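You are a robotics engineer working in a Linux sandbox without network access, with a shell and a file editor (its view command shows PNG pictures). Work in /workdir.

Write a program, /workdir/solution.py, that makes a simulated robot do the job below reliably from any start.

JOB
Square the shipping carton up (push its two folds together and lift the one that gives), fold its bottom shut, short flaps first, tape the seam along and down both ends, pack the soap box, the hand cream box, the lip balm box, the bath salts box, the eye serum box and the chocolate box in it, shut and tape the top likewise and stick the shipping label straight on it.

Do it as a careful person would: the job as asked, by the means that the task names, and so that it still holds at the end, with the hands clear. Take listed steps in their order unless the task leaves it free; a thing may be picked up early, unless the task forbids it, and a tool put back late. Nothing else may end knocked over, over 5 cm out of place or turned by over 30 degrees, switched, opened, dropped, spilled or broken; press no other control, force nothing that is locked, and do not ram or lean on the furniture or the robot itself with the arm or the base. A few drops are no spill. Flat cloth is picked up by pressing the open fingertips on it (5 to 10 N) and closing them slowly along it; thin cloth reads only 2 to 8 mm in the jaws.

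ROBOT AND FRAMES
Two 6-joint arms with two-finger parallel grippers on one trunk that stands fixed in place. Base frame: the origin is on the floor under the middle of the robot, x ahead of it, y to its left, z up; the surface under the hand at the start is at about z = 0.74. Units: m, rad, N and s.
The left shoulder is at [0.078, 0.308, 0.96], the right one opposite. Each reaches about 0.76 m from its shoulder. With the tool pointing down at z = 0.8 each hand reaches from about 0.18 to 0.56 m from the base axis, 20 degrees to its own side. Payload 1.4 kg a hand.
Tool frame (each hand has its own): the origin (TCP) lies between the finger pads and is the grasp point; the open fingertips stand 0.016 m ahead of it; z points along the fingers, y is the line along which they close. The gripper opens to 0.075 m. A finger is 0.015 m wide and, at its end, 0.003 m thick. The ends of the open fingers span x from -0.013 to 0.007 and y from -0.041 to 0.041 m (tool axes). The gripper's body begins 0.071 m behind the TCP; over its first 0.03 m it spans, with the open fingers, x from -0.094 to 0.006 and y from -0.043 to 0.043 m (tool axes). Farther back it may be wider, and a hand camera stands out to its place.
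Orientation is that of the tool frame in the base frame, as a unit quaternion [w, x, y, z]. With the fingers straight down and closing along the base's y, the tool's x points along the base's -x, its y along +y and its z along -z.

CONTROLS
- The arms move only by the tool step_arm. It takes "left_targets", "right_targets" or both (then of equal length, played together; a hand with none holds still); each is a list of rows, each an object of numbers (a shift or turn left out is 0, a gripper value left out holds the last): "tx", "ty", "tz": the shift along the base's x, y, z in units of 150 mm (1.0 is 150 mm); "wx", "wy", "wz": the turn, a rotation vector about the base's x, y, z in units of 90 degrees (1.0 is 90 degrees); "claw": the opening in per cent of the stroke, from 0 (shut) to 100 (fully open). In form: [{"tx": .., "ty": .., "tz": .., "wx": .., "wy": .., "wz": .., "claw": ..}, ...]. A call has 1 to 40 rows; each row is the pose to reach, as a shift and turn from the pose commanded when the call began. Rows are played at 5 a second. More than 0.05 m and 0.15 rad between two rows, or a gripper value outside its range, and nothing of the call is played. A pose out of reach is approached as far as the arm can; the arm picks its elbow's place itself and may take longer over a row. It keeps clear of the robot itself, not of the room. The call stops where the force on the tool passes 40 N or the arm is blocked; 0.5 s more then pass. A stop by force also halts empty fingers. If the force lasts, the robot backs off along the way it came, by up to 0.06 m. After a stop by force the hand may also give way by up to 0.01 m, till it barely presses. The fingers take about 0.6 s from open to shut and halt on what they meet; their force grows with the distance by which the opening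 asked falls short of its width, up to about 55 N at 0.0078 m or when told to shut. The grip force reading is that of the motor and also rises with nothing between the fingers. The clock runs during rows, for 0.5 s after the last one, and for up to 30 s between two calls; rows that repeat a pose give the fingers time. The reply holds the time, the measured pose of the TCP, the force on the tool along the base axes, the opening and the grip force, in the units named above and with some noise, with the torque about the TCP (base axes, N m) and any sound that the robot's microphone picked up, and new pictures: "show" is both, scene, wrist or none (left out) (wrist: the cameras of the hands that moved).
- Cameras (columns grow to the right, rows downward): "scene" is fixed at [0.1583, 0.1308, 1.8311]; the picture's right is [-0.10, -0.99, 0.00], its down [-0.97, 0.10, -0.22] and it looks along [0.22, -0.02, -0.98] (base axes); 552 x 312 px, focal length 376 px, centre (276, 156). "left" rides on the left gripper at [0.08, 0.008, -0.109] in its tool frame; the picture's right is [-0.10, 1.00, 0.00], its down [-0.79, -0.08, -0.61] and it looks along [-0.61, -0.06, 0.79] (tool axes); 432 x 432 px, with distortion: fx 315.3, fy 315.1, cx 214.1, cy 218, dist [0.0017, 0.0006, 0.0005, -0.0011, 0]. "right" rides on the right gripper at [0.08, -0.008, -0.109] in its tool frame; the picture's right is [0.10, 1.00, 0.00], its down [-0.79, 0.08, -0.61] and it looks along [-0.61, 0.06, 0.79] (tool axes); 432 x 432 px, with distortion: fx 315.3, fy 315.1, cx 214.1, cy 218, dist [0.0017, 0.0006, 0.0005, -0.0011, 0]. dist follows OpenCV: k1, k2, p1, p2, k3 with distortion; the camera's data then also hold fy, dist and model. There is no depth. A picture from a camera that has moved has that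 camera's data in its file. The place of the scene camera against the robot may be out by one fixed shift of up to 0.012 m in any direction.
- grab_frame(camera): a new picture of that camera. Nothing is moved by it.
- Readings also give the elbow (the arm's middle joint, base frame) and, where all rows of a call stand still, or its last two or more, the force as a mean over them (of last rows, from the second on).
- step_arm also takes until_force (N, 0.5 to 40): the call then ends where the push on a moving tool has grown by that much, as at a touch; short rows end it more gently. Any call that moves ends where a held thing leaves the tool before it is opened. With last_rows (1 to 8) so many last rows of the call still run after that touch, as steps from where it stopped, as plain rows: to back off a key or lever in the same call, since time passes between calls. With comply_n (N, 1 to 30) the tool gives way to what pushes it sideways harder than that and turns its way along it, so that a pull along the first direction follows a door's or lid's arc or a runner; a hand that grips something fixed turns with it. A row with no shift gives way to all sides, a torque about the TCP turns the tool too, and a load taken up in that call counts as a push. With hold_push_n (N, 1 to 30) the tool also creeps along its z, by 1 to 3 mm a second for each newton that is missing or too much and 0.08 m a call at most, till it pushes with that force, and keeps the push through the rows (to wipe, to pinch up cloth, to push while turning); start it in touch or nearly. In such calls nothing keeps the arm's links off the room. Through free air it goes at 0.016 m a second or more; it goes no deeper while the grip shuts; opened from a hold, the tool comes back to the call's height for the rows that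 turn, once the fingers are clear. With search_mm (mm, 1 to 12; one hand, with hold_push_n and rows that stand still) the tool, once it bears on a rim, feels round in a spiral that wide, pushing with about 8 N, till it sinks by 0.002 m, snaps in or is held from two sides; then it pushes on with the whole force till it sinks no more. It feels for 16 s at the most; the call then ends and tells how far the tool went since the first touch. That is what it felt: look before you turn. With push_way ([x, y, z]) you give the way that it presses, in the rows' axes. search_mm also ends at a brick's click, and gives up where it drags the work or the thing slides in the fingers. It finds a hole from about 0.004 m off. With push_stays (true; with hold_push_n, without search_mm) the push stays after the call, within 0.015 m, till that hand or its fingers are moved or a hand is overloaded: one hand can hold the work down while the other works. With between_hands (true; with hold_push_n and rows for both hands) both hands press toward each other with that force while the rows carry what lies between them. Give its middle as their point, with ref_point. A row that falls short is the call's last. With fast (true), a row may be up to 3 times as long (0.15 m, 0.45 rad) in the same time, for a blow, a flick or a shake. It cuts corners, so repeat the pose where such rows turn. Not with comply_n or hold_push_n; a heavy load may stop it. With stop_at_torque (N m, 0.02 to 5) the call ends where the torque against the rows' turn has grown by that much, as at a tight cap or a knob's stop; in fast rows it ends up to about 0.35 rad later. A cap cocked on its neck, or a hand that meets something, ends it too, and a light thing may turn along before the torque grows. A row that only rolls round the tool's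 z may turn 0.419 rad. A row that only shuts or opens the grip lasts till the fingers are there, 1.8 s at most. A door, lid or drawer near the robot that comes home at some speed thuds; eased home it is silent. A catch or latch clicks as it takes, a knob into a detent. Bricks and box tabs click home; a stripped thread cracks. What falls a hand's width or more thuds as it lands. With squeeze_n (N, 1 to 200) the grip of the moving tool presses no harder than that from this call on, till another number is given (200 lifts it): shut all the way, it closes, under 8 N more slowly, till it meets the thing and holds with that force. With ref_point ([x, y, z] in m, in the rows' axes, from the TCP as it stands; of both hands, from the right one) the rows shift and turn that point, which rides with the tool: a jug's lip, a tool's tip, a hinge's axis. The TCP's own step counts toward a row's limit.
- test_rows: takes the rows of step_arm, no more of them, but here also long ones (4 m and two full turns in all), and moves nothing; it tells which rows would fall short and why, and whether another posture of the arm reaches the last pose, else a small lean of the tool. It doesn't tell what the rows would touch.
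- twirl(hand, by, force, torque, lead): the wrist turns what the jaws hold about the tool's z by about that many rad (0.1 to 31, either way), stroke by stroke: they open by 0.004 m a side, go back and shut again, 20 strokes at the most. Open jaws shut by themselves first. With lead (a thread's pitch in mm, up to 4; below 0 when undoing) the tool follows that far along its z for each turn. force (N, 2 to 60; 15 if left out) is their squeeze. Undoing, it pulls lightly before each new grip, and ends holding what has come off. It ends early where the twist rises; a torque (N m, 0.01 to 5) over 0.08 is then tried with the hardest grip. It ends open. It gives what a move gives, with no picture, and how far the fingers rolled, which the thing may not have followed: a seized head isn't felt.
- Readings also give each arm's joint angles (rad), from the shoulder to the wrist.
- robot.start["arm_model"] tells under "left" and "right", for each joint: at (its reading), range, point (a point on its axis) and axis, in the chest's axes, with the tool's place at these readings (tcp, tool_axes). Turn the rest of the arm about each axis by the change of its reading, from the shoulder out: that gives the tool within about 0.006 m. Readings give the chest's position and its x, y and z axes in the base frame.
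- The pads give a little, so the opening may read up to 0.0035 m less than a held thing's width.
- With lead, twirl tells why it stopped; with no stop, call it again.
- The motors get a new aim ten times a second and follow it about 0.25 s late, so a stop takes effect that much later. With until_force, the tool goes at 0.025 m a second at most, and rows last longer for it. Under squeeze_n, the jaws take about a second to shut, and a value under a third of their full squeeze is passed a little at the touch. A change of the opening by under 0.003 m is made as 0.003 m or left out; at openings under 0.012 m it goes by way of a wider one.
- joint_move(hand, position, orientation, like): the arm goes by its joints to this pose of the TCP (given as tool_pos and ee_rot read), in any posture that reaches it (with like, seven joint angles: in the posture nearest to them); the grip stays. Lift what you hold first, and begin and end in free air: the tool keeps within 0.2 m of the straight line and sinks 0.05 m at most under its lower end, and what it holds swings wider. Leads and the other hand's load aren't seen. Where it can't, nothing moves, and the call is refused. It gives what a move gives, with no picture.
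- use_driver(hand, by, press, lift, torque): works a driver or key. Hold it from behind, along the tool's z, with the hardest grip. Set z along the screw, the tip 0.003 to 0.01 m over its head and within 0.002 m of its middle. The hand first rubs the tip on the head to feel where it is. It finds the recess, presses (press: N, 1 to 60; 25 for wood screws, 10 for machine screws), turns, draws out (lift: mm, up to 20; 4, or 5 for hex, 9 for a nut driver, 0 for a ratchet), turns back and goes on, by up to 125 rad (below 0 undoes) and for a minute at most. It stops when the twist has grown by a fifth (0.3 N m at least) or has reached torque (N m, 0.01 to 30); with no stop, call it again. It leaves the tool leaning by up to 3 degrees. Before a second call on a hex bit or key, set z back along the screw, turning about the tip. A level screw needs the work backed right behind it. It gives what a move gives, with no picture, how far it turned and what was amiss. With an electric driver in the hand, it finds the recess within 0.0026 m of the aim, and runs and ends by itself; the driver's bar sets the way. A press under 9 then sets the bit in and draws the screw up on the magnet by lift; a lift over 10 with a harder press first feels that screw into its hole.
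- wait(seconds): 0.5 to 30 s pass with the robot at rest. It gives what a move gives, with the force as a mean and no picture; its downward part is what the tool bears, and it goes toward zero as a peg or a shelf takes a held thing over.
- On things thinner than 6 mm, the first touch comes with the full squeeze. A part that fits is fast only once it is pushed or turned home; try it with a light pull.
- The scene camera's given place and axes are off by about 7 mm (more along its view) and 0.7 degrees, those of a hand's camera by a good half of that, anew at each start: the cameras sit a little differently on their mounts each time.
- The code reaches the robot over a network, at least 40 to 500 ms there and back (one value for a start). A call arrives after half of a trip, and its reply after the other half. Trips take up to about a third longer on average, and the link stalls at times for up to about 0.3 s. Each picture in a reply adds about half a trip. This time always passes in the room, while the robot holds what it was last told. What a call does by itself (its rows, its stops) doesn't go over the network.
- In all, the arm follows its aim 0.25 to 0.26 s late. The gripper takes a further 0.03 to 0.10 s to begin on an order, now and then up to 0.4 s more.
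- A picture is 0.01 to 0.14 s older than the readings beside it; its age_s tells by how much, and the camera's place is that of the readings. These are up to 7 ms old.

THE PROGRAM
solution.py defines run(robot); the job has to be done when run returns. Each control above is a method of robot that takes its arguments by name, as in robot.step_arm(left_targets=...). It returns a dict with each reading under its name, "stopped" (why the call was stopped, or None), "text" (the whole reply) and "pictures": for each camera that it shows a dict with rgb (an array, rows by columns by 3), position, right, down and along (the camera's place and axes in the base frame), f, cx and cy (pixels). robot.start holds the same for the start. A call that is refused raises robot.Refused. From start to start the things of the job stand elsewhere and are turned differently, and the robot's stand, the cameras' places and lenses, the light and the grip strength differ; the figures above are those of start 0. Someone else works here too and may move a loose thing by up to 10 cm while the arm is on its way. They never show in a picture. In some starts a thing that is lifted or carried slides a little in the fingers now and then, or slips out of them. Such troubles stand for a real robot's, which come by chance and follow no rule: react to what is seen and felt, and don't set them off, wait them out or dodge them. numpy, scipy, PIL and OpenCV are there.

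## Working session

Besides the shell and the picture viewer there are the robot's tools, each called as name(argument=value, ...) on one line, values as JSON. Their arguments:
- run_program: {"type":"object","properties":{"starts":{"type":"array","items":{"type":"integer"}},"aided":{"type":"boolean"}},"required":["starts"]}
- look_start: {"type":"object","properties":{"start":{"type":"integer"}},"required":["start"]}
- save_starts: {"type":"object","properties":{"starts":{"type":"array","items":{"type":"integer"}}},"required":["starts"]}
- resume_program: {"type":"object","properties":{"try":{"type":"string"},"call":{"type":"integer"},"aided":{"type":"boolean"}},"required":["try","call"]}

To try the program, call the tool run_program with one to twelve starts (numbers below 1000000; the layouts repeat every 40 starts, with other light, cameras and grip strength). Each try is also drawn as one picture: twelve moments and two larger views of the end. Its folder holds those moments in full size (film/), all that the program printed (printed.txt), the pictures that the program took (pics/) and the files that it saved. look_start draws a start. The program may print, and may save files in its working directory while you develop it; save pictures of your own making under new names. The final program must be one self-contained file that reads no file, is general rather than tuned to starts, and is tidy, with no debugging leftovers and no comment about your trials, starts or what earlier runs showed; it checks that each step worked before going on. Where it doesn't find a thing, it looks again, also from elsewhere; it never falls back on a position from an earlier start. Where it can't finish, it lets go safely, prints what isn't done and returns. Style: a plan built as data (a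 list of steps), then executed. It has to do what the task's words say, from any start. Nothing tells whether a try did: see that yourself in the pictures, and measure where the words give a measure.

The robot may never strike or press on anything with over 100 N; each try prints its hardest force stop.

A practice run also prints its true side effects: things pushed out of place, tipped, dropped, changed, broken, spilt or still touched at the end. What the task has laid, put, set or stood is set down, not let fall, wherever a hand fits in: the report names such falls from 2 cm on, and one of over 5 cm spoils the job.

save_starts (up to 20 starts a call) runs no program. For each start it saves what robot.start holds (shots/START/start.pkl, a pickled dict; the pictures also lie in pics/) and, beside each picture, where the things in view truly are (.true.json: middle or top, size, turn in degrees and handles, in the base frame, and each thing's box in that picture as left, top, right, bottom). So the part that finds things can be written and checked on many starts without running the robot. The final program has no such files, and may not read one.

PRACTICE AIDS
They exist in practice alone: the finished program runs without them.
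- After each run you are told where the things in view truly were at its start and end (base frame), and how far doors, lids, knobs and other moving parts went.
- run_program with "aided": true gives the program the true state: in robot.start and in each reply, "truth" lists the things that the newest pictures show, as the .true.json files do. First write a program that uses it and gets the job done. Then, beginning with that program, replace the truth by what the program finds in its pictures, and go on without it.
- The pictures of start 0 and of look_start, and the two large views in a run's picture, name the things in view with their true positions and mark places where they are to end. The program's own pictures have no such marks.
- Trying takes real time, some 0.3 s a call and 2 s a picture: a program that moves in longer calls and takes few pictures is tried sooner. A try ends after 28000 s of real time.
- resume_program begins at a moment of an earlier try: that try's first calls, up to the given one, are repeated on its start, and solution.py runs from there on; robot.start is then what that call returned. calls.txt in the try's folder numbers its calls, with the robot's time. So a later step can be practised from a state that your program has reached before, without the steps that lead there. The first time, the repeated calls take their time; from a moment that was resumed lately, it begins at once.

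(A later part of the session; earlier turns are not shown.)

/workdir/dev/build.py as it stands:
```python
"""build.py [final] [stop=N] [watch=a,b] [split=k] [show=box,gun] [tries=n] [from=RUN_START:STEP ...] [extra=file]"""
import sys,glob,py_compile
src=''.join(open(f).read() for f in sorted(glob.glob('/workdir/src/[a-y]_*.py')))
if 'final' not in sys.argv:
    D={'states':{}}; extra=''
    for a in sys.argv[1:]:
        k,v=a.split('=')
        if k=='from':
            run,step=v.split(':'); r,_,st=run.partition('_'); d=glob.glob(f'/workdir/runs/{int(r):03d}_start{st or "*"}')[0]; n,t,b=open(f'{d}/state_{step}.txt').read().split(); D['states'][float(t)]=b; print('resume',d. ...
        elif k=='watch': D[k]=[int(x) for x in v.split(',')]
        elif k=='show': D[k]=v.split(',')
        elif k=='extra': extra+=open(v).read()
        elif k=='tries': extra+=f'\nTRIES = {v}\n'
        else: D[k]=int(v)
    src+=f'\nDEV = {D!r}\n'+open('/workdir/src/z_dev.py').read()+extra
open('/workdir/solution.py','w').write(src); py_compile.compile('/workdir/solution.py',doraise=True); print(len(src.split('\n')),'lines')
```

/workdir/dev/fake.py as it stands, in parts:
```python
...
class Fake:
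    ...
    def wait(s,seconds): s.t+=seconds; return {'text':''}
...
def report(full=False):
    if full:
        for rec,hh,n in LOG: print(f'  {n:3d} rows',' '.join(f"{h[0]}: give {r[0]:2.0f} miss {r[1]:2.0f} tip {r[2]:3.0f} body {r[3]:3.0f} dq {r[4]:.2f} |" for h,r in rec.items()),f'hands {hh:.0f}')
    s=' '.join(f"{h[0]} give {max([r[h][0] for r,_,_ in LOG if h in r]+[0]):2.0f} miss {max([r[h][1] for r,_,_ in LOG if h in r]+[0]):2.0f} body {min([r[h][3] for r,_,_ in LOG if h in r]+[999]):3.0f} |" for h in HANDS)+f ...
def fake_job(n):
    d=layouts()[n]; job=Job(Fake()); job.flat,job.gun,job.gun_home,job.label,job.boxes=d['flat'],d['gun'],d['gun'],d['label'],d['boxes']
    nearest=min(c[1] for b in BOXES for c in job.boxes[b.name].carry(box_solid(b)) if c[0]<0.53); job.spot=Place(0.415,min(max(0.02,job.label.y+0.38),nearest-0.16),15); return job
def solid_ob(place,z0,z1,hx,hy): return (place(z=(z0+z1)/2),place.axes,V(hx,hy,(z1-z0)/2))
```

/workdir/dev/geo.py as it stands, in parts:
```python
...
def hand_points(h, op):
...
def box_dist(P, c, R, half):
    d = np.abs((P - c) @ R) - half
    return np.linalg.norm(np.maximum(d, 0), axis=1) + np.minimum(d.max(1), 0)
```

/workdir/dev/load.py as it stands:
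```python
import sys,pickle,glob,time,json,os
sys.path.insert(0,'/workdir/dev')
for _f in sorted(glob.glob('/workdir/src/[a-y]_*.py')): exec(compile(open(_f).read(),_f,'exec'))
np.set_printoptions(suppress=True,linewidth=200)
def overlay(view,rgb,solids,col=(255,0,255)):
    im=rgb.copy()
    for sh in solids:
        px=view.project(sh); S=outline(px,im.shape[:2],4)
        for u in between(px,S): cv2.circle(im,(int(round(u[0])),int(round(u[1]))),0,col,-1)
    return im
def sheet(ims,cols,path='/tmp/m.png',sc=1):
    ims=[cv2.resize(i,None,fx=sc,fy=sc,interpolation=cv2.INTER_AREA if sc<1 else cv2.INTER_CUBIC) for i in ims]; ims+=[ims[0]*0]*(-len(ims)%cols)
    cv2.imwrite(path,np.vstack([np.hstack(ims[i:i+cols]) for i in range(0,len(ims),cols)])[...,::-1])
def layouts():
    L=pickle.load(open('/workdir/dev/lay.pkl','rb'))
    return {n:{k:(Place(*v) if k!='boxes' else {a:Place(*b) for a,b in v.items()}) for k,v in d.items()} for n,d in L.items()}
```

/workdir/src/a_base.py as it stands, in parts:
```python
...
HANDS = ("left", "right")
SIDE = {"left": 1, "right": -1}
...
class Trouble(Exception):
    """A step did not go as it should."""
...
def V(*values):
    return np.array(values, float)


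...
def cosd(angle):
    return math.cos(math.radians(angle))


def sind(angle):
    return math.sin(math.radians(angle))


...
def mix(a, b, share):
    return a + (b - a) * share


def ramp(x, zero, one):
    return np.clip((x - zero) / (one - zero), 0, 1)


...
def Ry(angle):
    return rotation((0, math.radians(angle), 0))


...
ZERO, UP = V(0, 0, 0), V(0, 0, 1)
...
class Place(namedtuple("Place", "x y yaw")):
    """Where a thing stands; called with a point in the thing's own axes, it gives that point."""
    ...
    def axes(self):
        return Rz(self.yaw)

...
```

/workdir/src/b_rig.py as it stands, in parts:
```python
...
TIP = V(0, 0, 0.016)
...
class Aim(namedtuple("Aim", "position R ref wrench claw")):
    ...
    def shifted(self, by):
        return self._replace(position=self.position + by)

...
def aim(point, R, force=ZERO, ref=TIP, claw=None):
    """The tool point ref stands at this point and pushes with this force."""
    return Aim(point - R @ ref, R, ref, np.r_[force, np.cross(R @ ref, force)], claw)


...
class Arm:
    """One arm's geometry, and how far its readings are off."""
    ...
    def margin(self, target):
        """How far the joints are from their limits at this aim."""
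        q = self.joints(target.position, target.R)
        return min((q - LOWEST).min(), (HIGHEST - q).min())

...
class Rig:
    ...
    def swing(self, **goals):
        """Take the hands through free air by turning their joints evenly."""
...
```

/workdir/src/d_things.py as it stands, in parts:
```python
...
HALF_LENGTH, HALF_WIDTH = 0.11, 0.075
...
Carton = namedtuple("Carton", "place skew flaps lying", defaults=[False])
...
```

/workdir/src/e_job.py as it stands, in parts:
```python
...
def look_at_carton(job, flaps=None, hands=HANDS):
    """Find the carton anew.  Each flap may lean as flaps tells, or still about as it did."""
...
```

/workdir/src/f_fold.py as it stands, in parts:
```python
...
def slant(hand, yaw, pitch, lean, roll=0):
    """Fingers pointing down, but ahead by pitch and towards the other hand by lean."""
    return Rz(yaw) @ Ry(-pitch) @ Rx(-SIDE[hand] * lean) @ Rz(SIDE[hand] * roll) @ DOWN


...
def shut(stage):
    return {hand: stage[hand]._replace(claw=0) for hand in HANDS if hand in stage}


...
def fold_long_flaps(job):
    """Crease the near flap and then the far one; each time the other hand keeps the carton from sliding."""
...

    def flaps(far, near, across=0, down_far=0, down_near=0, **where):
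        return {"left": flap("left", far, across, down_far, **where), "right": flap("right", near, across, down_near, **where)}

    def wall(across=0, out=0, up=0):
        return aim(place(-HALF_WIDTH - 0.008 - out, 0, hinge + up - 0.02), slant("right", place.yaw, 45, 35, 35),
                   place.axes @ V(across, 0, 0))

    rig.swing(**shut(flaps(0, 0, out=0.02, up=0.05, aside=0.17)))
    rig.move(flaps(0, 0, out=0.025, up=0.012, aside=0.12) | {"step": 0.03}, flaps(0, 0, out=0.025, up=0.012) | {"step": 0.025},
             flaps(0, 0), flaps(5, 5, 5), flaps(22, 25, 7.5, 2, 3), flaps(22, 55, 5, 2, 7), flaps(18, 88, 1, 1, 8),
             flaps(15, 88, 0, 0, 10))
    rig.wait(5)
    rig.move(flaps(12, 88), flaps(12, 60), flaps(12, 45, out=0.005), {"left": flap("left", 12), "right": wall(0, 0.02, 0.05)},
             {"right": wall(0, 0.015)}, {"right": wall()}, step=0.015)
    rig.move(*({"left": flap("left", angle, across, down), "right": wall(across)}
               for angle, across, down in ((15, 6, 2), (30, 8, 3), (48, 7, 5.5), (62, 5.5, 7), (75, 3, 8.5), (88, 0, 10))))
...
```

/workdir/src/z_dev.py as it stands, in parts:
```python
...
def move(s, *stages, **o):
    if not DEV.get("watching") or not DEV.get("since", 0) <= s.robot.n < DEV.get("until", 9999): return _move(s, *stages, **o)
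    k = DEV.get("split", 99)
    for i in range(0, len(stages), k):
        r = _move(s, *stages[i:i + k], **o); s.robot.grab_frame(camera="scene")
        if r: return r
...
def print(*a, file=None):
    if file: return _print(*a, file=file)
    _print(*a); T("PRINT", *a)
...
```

```bash
cd /workdir; cat > /tmp/a.py <<'E'
exec(open('/workdir/dev/fake.py').read())
arms={h:Arm(h) for h in HANDS}
def cl(h,t,op=0):
    P,tip=geo.hand_points(h,op); return P@t.R.T+t.position,tip
for y in (0.02,0.11):
  place=Place(0.415,y,15); hinge=0.912
  W=aim(place(-0.083,0,hinge-0.02),slant('right',15,45,35,35)); PW=cl('right',W)[0]
  near=(place(-0.075+0.0375*sind(52),0,hinge+0.0375*cosd(52)),place.axes@Ry(52),V(0.002,0.11,0.0375)); body=solid_ob(place,0.74,hinge,0.078,0.113)
  for roll in (-90,90):
    for lean in (0,15,30,45):
      out=[]
      for pitch,phi in ((35,0),(35,45),(20,70),(12,90)):
        R=slant('left',15,pitch,lean,roll); s=np.sign(R[:,1]@place.axes[:,0])
        if phi<=45: t=aim(place(0.075-0.075*sind(phi)+0.003,0,hinge+0.075*cosd(phi)+0.003),R,ref=V(0,-s*0.01,-0.014))
        else: t=aim(place(0.075-0.045*sind(phi)+0.005*cosd(phi),0,hinge+0.045*cosd(phi)+0.005),R)
        P,tip=cl('left',t)
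        out.append(f"m{arms['left'].margin(t):5.2f} hh{cKDTree(P).query(PW)[0].min()*1000:4.0f} nf{geo.box_dist(P,*near).min()*1000:3.0f} b{geo.box_dist(P[~tip],*body).min()*1000:3.0f}")
      print(y,roll,lean,'camera y',(R[:,0]@place.axes[:,1]).round(1),' | '.join(out))
E
python3 /tmp/a.py
```

```text
0.02 -90 0 camera y 1.0 m 0.29 hh  66 nf 68 b 74 | m 0.50 hh  12 nf 34 b 52 | m 0.25 hh  17 nf 25 b 40 | m 0.13 hh  23 nf 21 b 26
0.02 -90 15 camera y 1.0 m 0.75 hh  66 nf 67 b 73 | m 0.89 hh  13 nf 34 b 50 | m 0.66 hh  17 nf 24 b 37 | m 0.56 hh  21 nf 20 b 24
0.02 -90 30 camera y 0.9 m 1.05 hh  67 nf 64 b 72 | m 1.21 hh  25 nf 30 b 50 | m 1.00 hh  38 nf 23 b 34 | m 0.91 hh  38 nf 18 b 20
0.02 -90 45 camera y 0.7 m 1.12 hh  78 nf 63 b 71 | m 1.05 hh  48 nf 20 b 49 | m 1.09 hh  67 nf 14 b 29 | m 1.11 hh  68 nf  8 b 15
0.02 90 0 camera y -1.0 m-0.29 hh  88 nf 68 b 74 | m-0.40 hh  35 nf 34 b 52 | m-0.41 hh  43 nf 25 b 40 | m-0.39 hh  46 nf 21 b 26
0.02 90 15 camera y -1.0 m-0.16 hh  91 nf 62 b 68 | m-0.25 hh  40 nf 15 b 45 | m-0.29 hh  54 nf 17 b 31 | m-0.30 hh  57 nf 10 b 18
0.02 90 30 camera y -0.9 m-0.08 hh 100 nf 62 b 61 | m-0.15 hh  62 nf  6 b 39 | m-0.22 hh  77 nf -0 b 22 | m-0.24 hh  77 nf -0 b  8
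0.02 90 45 camera y -0.7 m-0.05 hh 116 nf 62 b 38 | m-0.11 hh  89 nf  6 b 16 | m-0.19 hh  99 nf  0 b  8 | m-0.24 hh  95 nf -1 b -5
0.11 -90 0 camera y 1.0 m 0.65 hh  66 nf 68 b 74 | m 0.74 hh  12 nf 34 b 52 | m 0.48 hh  17 nf 25 b 40 | m 0.38 hh  23 nf 21 b 26
0.11 -90 15 camera y 1.0 m 0.92 hh  66 nf 67 b 73 | m 1.02 hh  13 nf 34 b 50 | m 0.77 hh  17 nf 24 b 37 | m 0.66 hh  21 nf 20 b 24
0.11 -90 30 camera y 0.9 m 1.02 hh  67 nf 64 b 72 | m 1.03 hh  25 nf 30 b 50 | m 1.02 hh  38 nf 23 b 34 | m 0.91 hh  38 nf 18 b 20
0.11 -90 45 camera y 0.7 m 0.98 hh  78 nf 63 b 71 | m 0.87 hh  48 nf 20 b 49 | m 0.96 hh  67 nf 14 b 29 | m 0.97 hh  68 nf  8 b 15
0.11 90 0 camera y -1.0 m-0.10 hh  88 nf 68 b 74 | m-0.19 hh  35 nf 34 b 52 | m-0.21 hh  43 nf 25 b 40 | m-0.19 hh  46 nf 21 b 26
0.11 90 15 camera y -1.0 m 0.02 hh  91 nf 62 b 68 | m-0.06 hh  40 nf 15 b 45 | m-0.08 hh  54 nf 17 b 31 | m-0.08 hh  57 nf 10 b 18
0.11 90 30 camera y -0.9 m 0.09 hh 100 nf 62 b 61 | m 0.03 hh  62 nf  6 b 39 | m 0.00 hh  77 nf -0 b 22 | m-0.01 hh  77 nf -0 b  8
0.11 90 45 camera y -0.7 m 0.11 hh 116 nf 62 b 38 | m 0.06 hh  89 nf  6 b 16 | m 0.05 hh  99 nf  0 b  8 | m 0.02 hh  95 nf -1 b -5
```

```bash
cd /workdir; python3 - <<'E'
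p='src/f_fold.py'; s=open(p).read()
i=s.index("    rig.swing(**shut(flaps(0, 0, out=0.02, up=0.05, aside=0.17)))")
s=s[:i]+'''    def hooked(angle, force=0, out=0):
        """The flat of the left fingers lies across the far flap's edge, so that it cannot slip over it."""
        share, rise, face = ramp(angle, 40, 62), Ry(-angle) @ UP, Ry(-max(angle, 48)) @ V(1, 0, 0)
        point = place(*(V(HALF_WIDTH, 0, hinge) + mix(0.075, 0.048, share) * rise + (0.005 + out) * face))
        R = slant("left", place.yaw, np.interp(angle, (30, 90), (35, 12)), 45, -90)
        return {"left": aim(point, R, -force * place.axes @ face, mix(V(-0.005, -0.01, -0.024), TIP, share)),
                "right": wall(force * face[0])}

    def is_shut(hand):
        x, _, z = place.axes.T @ (rig.point(hand) - place(z=hinge))
        return SIDE[hand] * x > 0.005 and z < 0.014

    rig.swing(**shut(flaps(0, 0, out=0.02, up=0.05, aside=0.17)))
    rig.move(flaps(0, 0, out=0.025, up=0.012, aside=0.12) | {"step": 0.03}, flaps(0, 0, out=0.025, up=0.012) | {"step": 0.025},
             flaps(0, 0), flaps(5, 5, 5), flaps(22, 25, 7.5, 2, 3), flaps(22, 55, 5, 2, 7), flaps(18, 88, 1, 1, 8),
             flaps(15, 88, 0, 0, 10))
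    rig.wait(5)
    near_shut = is_shut("right")
    rig.move(flaps(12, 88), flaps(12, 60), flaps(0, 45, out=0.015), hooked(0, 0, 0.02) | {"right": wall(0, 0.02, 0.05)},
             {"right": wall(0, 0.015)}, hooked(0), step=0.015)
    rig.move(*(hooked(angle, force) for angle, force in ((10, 7), (28, 9), (42, 8), (62, 7), (75, 8), (88, 10))))
    rig.wait(5)
    far_shut = is_shut("left")
    rig.move(hooked(88), hooked(65) | {"right": wall(0, 0.015)}, hooked(45, 0, 0.015) | {"right": wall(0, 0.02, 0.03)},
             {"left": hooked(45, 0, 0.03)["left"].shifted(V(0, 0.12, 0.04)), "right": wall(0, 0.03, 0.1), "step": 0.03})
    if not (near_shut and far_shut):
        raise Trouble("a long flap did not go down")


def long_flaps_creased(job):
    look_at_carton(job, (85, 85, 50, 50))
    return min(job.carton.flaps[2:]) > 30


'''
open(p,'w').write(s)
E
cat > /tmp/a.py <<'E'
exec(open('/workdir/dev/fake.py').read())
print(slant('left',0,35,45,-90).round(2))
job=fake_job(8); job.carton=Carton(Place(0.415,0.11,15),0,(85,85,0,0))
try: fold_long_flaps(job)
except Trouble as e: print(e)
print(report(True))
E
python3 /tmp/a.py;  python3 dev/build.py from=68:5 watch=5 split=2 tries=1 since=67 until=86
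```

```text
[[ 0.41  0.82  0.41]
 [ 0.71  0.   -0.71]
 [-0.58  0.57 -0.58]]
   13 rows l: give  0 miss  0 tip 161 body 183 dq 0.07 | r: give  0 miss  0 tip 153 body 132 dq 0.09 | hands 281
   22 rows l: give  0 miss  0 tip 223 body 195 dq 0.09 | r: give  0 miss  0 tip 149 body  75 dq 0.10 | hands 47
   25 rows l: give  0 miss  0 tip 224 body 200 dq 0.09 | r: give  0 miss  0 tip 128 body  23 dq 0.13 | hands 49
   11 rows l: give  0 miss  0 tip 173 body 188 dq 0.06 | r: give  0 miss  0 tip 142 body  28 dq 0.00 | hands 50
   13 rows l: give  0 miss  0 tip 173 body 188 dq 0.09 | r: give  0 miss  0 tip 127 body  23 dq 0.06 | hands 58
l give  0 miss  0 body 183 | r give  0 miss  0 body  23 | hands 47
resume 068_start8 call 64
1253 lines
```

resume_program(try="068_start8", call=64, aided=true)

```text
start 8: the program ran to its end; ended at 203 s after 20 calls; force stops 0; side effects: none; picture: runs/071_start8/film.png
truly, at the start (base frame, m): shipping carton middle [0.471, 0.225, 0.742], turned -83.0 degrees; soap box middle [0.407, 0.404, 0.754], turned -78.0 degrees; hand cream box middle [0.37, 0.532, 0.755], turned -74.0 degrees; lip balm box middle [0.522, 0.413, 0.752], turned -108.0 degrees; bath salts box middle [0.531, 0.547, 0.756], turned -106.0 degrees; eye serum box middle [0.625, 0.405, 0.756], turned -90.0 degrees; chocolate box middle [0.678, 0.488, 0.751], turned -66.0 degrees; shipping label middle [0.41, -0.317, 0.815], turned -89.0 degrees; shipping carton back bottom flap middle [0.404, 0.066, 0.751], turned to 0.0 degrees (shut 90.0, open 0.0); shipping carton left bottom flap middle [0.385, 0.25, 0.748], turned to 0.0 degrees (shut 90.0, open 0.0); shipping carton front bottom flap middle [0.386, 0.215, 0.742], turned to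 0.0 degrees (shut 90.0, open 0.0); shipping carton back wall middle [0.49, 0.077, 0.751], turned to 178.0 degrees (shut 90.0, open 0.0); shipping carton left wall middle [0.467, 0.26, 0.748], turned to 2.0 degrees (shut 90.0, open 0.0); blue tape gun middle [0.485, -0.108, 0.769], turned 0.0 degrees; shipping carton left top flap middle [0.549, 0.27, 0.748], turned to 0.0 degrees (shut 90.0, open 0.0); shipping carton back top flap middle [0.575, 0.087, 0.751], turned to 0.0 degrees (shut 90.0, open 0.0)
truly, at the end (base frame, m): shipping carton middle [0.331, 0.069, 0.864], turned -61.0 degrees; soap box middle [0.407, 0.405, 0.754], turned -77.0 degrees; shipping carton inside top [0.399, 0.106, 0.906], turned -61.0 degrees; hand cream box middle [0.37, 0.532, 0.755], turned -74.0 degrees; lip balm box middle [0.522, 0.413, 0.752], turned -108.0 degrees; bath salts box middle [0.531, 0.547, 0.756], turned -106.0 degrees; eye serum box middle [0.625, 0.405, 0.756], turned -90.0 degrees; chocolate box middle [0.678, 0.488, 0.751], turned -66.0 degrees; shipping label middle [0.41, -0.317, 0.815], turned -89.0 degrees; shipping carton front bottom flap middle [0.358, 0.083, 0.936], turned to 51.2 degrees (shut 90.0, open 0.0); shipping carton back bottom flap middle [0.452, 0.134, 0.946], turned to 26.5 degrees (shut 90.0, open 0.0); shipping carton left bottom flap middle [0.364, 0.17, 0.91], turned to 87.4 degrees (shut 90.0, open 0.0); shipping carton right bottom flap middle [0.435, 0.041, 0.91], turned to 86.7 degrees (shut 90.0, open 0.0); shipping carton back wall middle [0.467, 0.142, 0.864], turned to 90.5 degrees (shut 90.0, open 0.0); shipping carton left wall middle [0.346, 0.204, 0.864], turned to 89.5 degrees (shut 90.0, open 0.0); shipping carton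 right wall middle [0.453, 0.007, 0.864], turned to 89.5 degrees (shut 90.0, open 0.0)
truly, parts that move: shipping carton back bottom flap turns from 90 (shut) to 0 (open) degrees: 0 at the start, -5.5 to 50.3 on the way, 26.5 at the end; shipping carton left bottom flap turns from 90 (shut) to 0 (open) degrees: 0 at the start, 0 to 90 on the way, 87.4 at the end; shipping carton front bottom flap turns from 90 (shut) to 0 (open) degrees: 0 at the start, -0.9 to 90.3 on the way, 51.2 at the end; shipping carton back wall turns from 90 (shut) to 0 (open) degrees: 178 at the start, 89.8 to 178 on the way, 90.5 at the end; shipping carton left wall turns from 90 (shut) to 0 (open) degrees: 2 at the start, 2 to 89.6 on the way, 89.5 at the end; shipping carton left top flap turns from 90 (shut) to 0 (open) degrees: 0 at the start, 0 to 0 on the way, 0 at the end; shipping carton back top flap turns from 90 (shut) to 0 (open) degrees: 0 at the start, 0 to 0 on the way, 0 at the end; shipping carton right bottom flap turns from 90 (shut) to 0 (open) degrees: 84.5 at the start, 84.5 to 90 on the way, 86.7 at the end
fold the long bottom flaps: a long flap did not go down
FAILED 5 fold the long bottom flaps
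```

```bash
cd /workdir; cut -c1-200 runs/071_start8/trace.txt | sed 's/ op0//g' | tail -n +8 | head -70
```

```text
[72] t=185 | l [0.496 0.13  0.99 ] e[ 2  1 -1] r0 F[ 3 -0  1] | r [0.336 0.086 0.893] e[-2 -0  1] r0 F[-2 -2  0] 
[73] scene t=185 C[0.344, 0.087, 0.864] y-74 t90 in[0.418, 0.109, 0.906] Bb4 Bw92.2 Fb52.1 Ft0.8 Lb88.7 Rb85.5 Rw87.8
[74] t=187 | l [0.446 0.12  0.96 ] e[-14   0 -22] r5 F[8 2 4] | r [0.347 0.083 0.893] e[ 9 -4  1] r2 F[-5 -2  0] 
[75] scene t=187 C[0.352, 0.085, 0.864] y-71 t90 in[0.424, 0.109, 0.906] Bb50.3 Bw90.2 Fb51.4 Ft0.6 Lb87.2 Rb87.1 Rw89.8
[76] t=189 | l [0.46  0.115 0.94 ] e[ 8 -3  1] r2 F[ 5 -1  5] | r [0.338 0.087 0.892] e[-0 -0  0] r0 F[-4 -1  2] 
[77] scene t=189 C[0.343, 0.088, 0.864] y-70 t90 in[0.415, 0.115, 0.906] Bb49.7 Bw89.8 Fb51.3 Ft2 Lb87.2 Rb87.3 Rw90.2
[78] t=191 | l [0.468 0.121 0.93 ] e[24  5 11] r7 F[ 1 -0  8] | r [0.335 0.087 0.892] e[-3  0 -0] r1 F[-1  0  0] 
[79] scene t=191 C[0.342, 0.088, 0.864] y-69 t90 in[0.413, 0.115, 0.906] Bb49.7 Bw89.8 Fb51.3 Ft2.8 Lb87.2 Rb87.3 Rw90.2
[81] t=199 | l [0.46  0.12  0.942] e[9 2 5] r2 F[ 2 -0  1] | r [0.32  0.082 0.887] e[-3 -1 -5] r1 F[ 0  1 -1] 
[82] scene t=199 C[0.331, 0.075, 0.864] y-62 t90 in[0.399, 0.111, 0.906] Bb36.8 Bw90.4 Fb51.2 Ft1.9 Lb87.3 Lw89.6 Rb86.8
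[83] t=202 | l [0.466 0.241 1.024] e[ 0 -0 -3] r0 F[-1 -1 -1] | r [0.31  0.078 0.991] e[ 1 -0 -1] r0 F[ 2  2 -0] 
[84] scene t=202 C[0.331, 0.069, 0.864] y-61 t90 in[0.399, 0.106, 0.906] Bb26.5 Bw90.5 Fb51.2 Lb87.4 Lw89.5 Rb86.7 Rw89.5
PRINT fold the long bottom flaps: a long flap did not go down
PRINT FAILED 5 fold the long bottom flaps
```

```bash
cd /workdir; python3 - <<'E'
p='src/f_fold.py'; s=open(p).read()
s=s.replace("mix(0.075, 0.048, share)","mix(0.075, 0.057, share)").replace("((10, 7), (28, 9), (42, 8), (62, 7), (75, 8), (88, 10))","((10, 7), (28, 8), (42, 8), (62, 10), (75, 11), (88, 12))")
s=s.replace("return SIDE[hand] * x > 0.005 and z < 0.014","return SIDE[hand] * x > -0.003 and z < 0.014")
open(p,'w').write(s)
E
python3 dev/build.py from=68:5 watch=5 split=2 tries=1 since=69 until=78
```

```text
resume 068_start8 call 64
1253 lines
```

resume_program(try="068_start8", call=64, aided=true)

```text
start 8: the program ran to its end; ended at 204 s after 13 calls; force stops 0; side effects: none; picture: runs/072_start8/film.png
truly, at the start (base frame, m): shipping carton middle [0.471, 0.225, 0.742], turned -83.0 degrees; soap box middle [0.407, 0.404, 0.754], turned -78.0 degrees; hand cream box middle [0.37, 0.532, 0.755], turned -74.0 degrees; lip balm box middle [0.522, 0.413, 0.752], turned -108.0 degrees; bath salts box middle [0.531, 0.547, 0.756], turned -106.0 degrees; eye serum box middle [0.625, 0.405, 0.756], turned -90.0 degrees; chocolate box middle [0.678, 0.488, 0.751], turned -66.0 degrees; shipping label middle [0.41, -0.317, 0.815], turned -89.0 degrees; shipping carton back bottom flap middle [0.404, 0.066, 0.751], turned to 0.0 degrees (shut 90.0, open 0.0); shipping carton left bottom flap middle [0.385, 0.25, 0.748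], turned to 0.0 degrees (shut 90.0, open 0.0); shipping carton front bottom flap middle [0.386, 0.215, 0.742], turned to 0.0 degrees (shut 90.0, open 0.0); shipping carton back wall middle [0.49, 0.077, 0.751], turned to 178.0 degrees (shut 90.0, open 0.0); shipping carton left wall middle [0.467, 0.26, 0.748], turned to 2.0 degrees (shut 90.0, open 0.0); blue tape gun middle [0.485, -0.108, 0.769], turned 0.0 degrees; shipping carton left top flap middle [0.549, 0.27, 0.748], turned to 0.0 degrees (shut 90.0, open 0.0); shipping carton back top flap middle [0.575, 0.087, 0.751], turned to 0.0 degrees (shut 90.0, open 0.0)
truly, at the end (base frame, m): shipping carton middle [0.335, 0.092, 0.864], turned -67.0 degrees; soap box middle [0.407, 0.405, 0.754], turned -77.0 degrees; shipping carton inside top [0.406, 0.122, 0.906], turned -67.0 degrees; hand cream box middle [0.37, 0.532, 0.755], turned -74.0 degrees; lip balm box middle [0.522, 0.413, 0.752], turned -108.0 degrees; bath salts box middle [0.531, 0.547, 0.756], turned -106.0 degrees; eye serum box middle [0.625, 0.405, 0.756], turned -90.0 degrees; chocolate box middle [0.678, 0.488, 0.751], turned -66.0 degrees; shipping label middle [0.41, -0.317, 0.815], turned -89.0 degrees; shipping carton front bottom flap middle [0.363, 0.104, 0.936], turned to 51.6 degrees (shut 90.0, open 0.0); shipping carton left bottom flap middle [0.377, 0.192, 0.91], turned to 87.8 degrees (shut 90.0, open 0.0); shipping carton back bottom flap middle [0.448, 0.143, 0.936], turned to 52.2 degrees (shut 90.0, open 0.0); shipping carton left wall middle [0.362, 0.226, 0.864], turned to 90.8 degrees (shut 90.0, open 0.0); shipping carton right bottom flap middle [0.434, 0.055, 0.91], turned to 87.7 degrees (shut 90.0, open 0.0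); shipping carton right wall middle [0.449, 0.021, 0.864], turned to 90.8 degrees (shut 90.0, open 0.0); shipping carton back wall middle [0.476, 0.154, 0.864], turned to 89.2 degrees (shut 90.0, open 0.0)
truly, parts that move: shipping carton back bottom flap turns from 90 (shut) to 0 (open) degrees: 0 at the start, -5.5 to 90.3 on the way, 52.2 at the end; shipping carton left bottom flap turns from 90 (shut) to 0 (open) degrees: 0 at the start, 0 to 90 on the way, 87.8 at the end; shipping carton front bottom flap turns from 90 (shut) to 0 (open) degrees: 0 at the start, -0.9 to 90.3 on the way, 51.6 at the end; shipping carton back wall turns from 90 (shut) to 0 (open) degrees: 178 at the start, 89.2 to 178 on the way, 89.2 at the end; shipping carton left wall turns from 90 (shut) to 0 (open) degrees: 2 at the start, 2 to 90.8 on the way, 90.8 at the end; shipping carton left top flap turns from 90 (shut) to 0 (open) degrees: 0 at the start, 0 to 0 on the way, 0 at the end; shipping carton back top flap turns from 90 (shut) to 0 (open) degrees: 0 at the start, 0 to 0 on the way, 0 at the end; shipping carton right bottom flap turns from 90 (shut) to 0 (open) degrees: 84.5 at the start, 84.5 to 90 on the way, 87.7 at the end
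ok 77 203
```

```bash
cd /workdir; cut -c1-200 runs/072_start8/trace.txt | sed 's/ op0//g' | tail -n +4 | head -70
```

```text
[68] t=182 | l [0.496 0.13  0.99 ] e[ 2  1 -1] r0 F[ 2 -1  0] | r [0.336 0.087 0.891] e[-2 -0 -1] r0 F[-2 -1  1] 
[69] t=185 | l [0.438 0.122 0.915] e[ 3  9 -4] r3 F[-1  1  9] | r [0.333 0.085 0.889] e[-5 -2 -3] r1 F[-3 -2 -0] 
[71] t=193 | l [0.449 0.113 0.943] e[ 7 -2  3] r1 F[-1  1 -0] | r [0.324 0.083 0.891] e[ 0 -0 -1] r1 F[ 3  1 -0] 
[72] scene t=193 C[0.335, 0.092, 0.864] y-67 t90 in[0.406, 0.122, 0.906] Bb56.7 Bw89.2 Fb51.6 Ft0.6 Lb88 Rb87.7 Rw90.8
[73] t=196 | l [0.465 0.239 1.029] e[ 1 -2  1] r1 F[-3 -1 -2] | r [0.309 0.078 0.989] e[-0 -1 -3] r1 F[-2 -1 -1] 
[74] scene t=196 C[0.335, 0.092, 0.864] y-67 t90 in[0.406, 0.122, 0.906] Bb52.2 Bw89.2 Fb51.6 Lb87.8 Lw90.8 Rb87.7 Rw90.8
[75] t=203 | l [0.29  0.219 1.116] e[ 2 -1 -2] r0 F[ 2  1 -1] op75 | r [ 0.268 -0.016  1.1  ] e[ 1 -1  1] r1 F[0 2 1] op75 
[76] left t=203 C[0.335, 0.092, 0.864] y-67 t90 in[0.406, 0.122, 0.906] Bb52.2 Bw89.2 Fb51.6 Lb87.8 Lw90.8 Rb87.7 Rw90.8
[77] right t=203 C[0.335, 0.092, 0.864] y-67 t90 in[0.406, 0.122, 0.906] Bb52.2 Bw89.2 Fb51.6 Lb87.8 Lw90.8 Rb87.7 Rw90.8
    fit [ 0.407  0.123 23.343 -0.559 87.371 85.068  6.5   52.57 ] share 0.54 n 177
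    fit [ 0.406  0.125 23.344  2.679 83.339 84.92   5.765 10.802] share 0.50 n 191
    fit [ 0.405  0.123 22.081  0.738 86.884 85.73  51.498 52.032] share 0.77 n 275
    fit [ 0.405  0.125 22.265  3.468 83.806 83.822 52.198 13.66 ] share 0.73 n 297
PRINT ok 77 203
```

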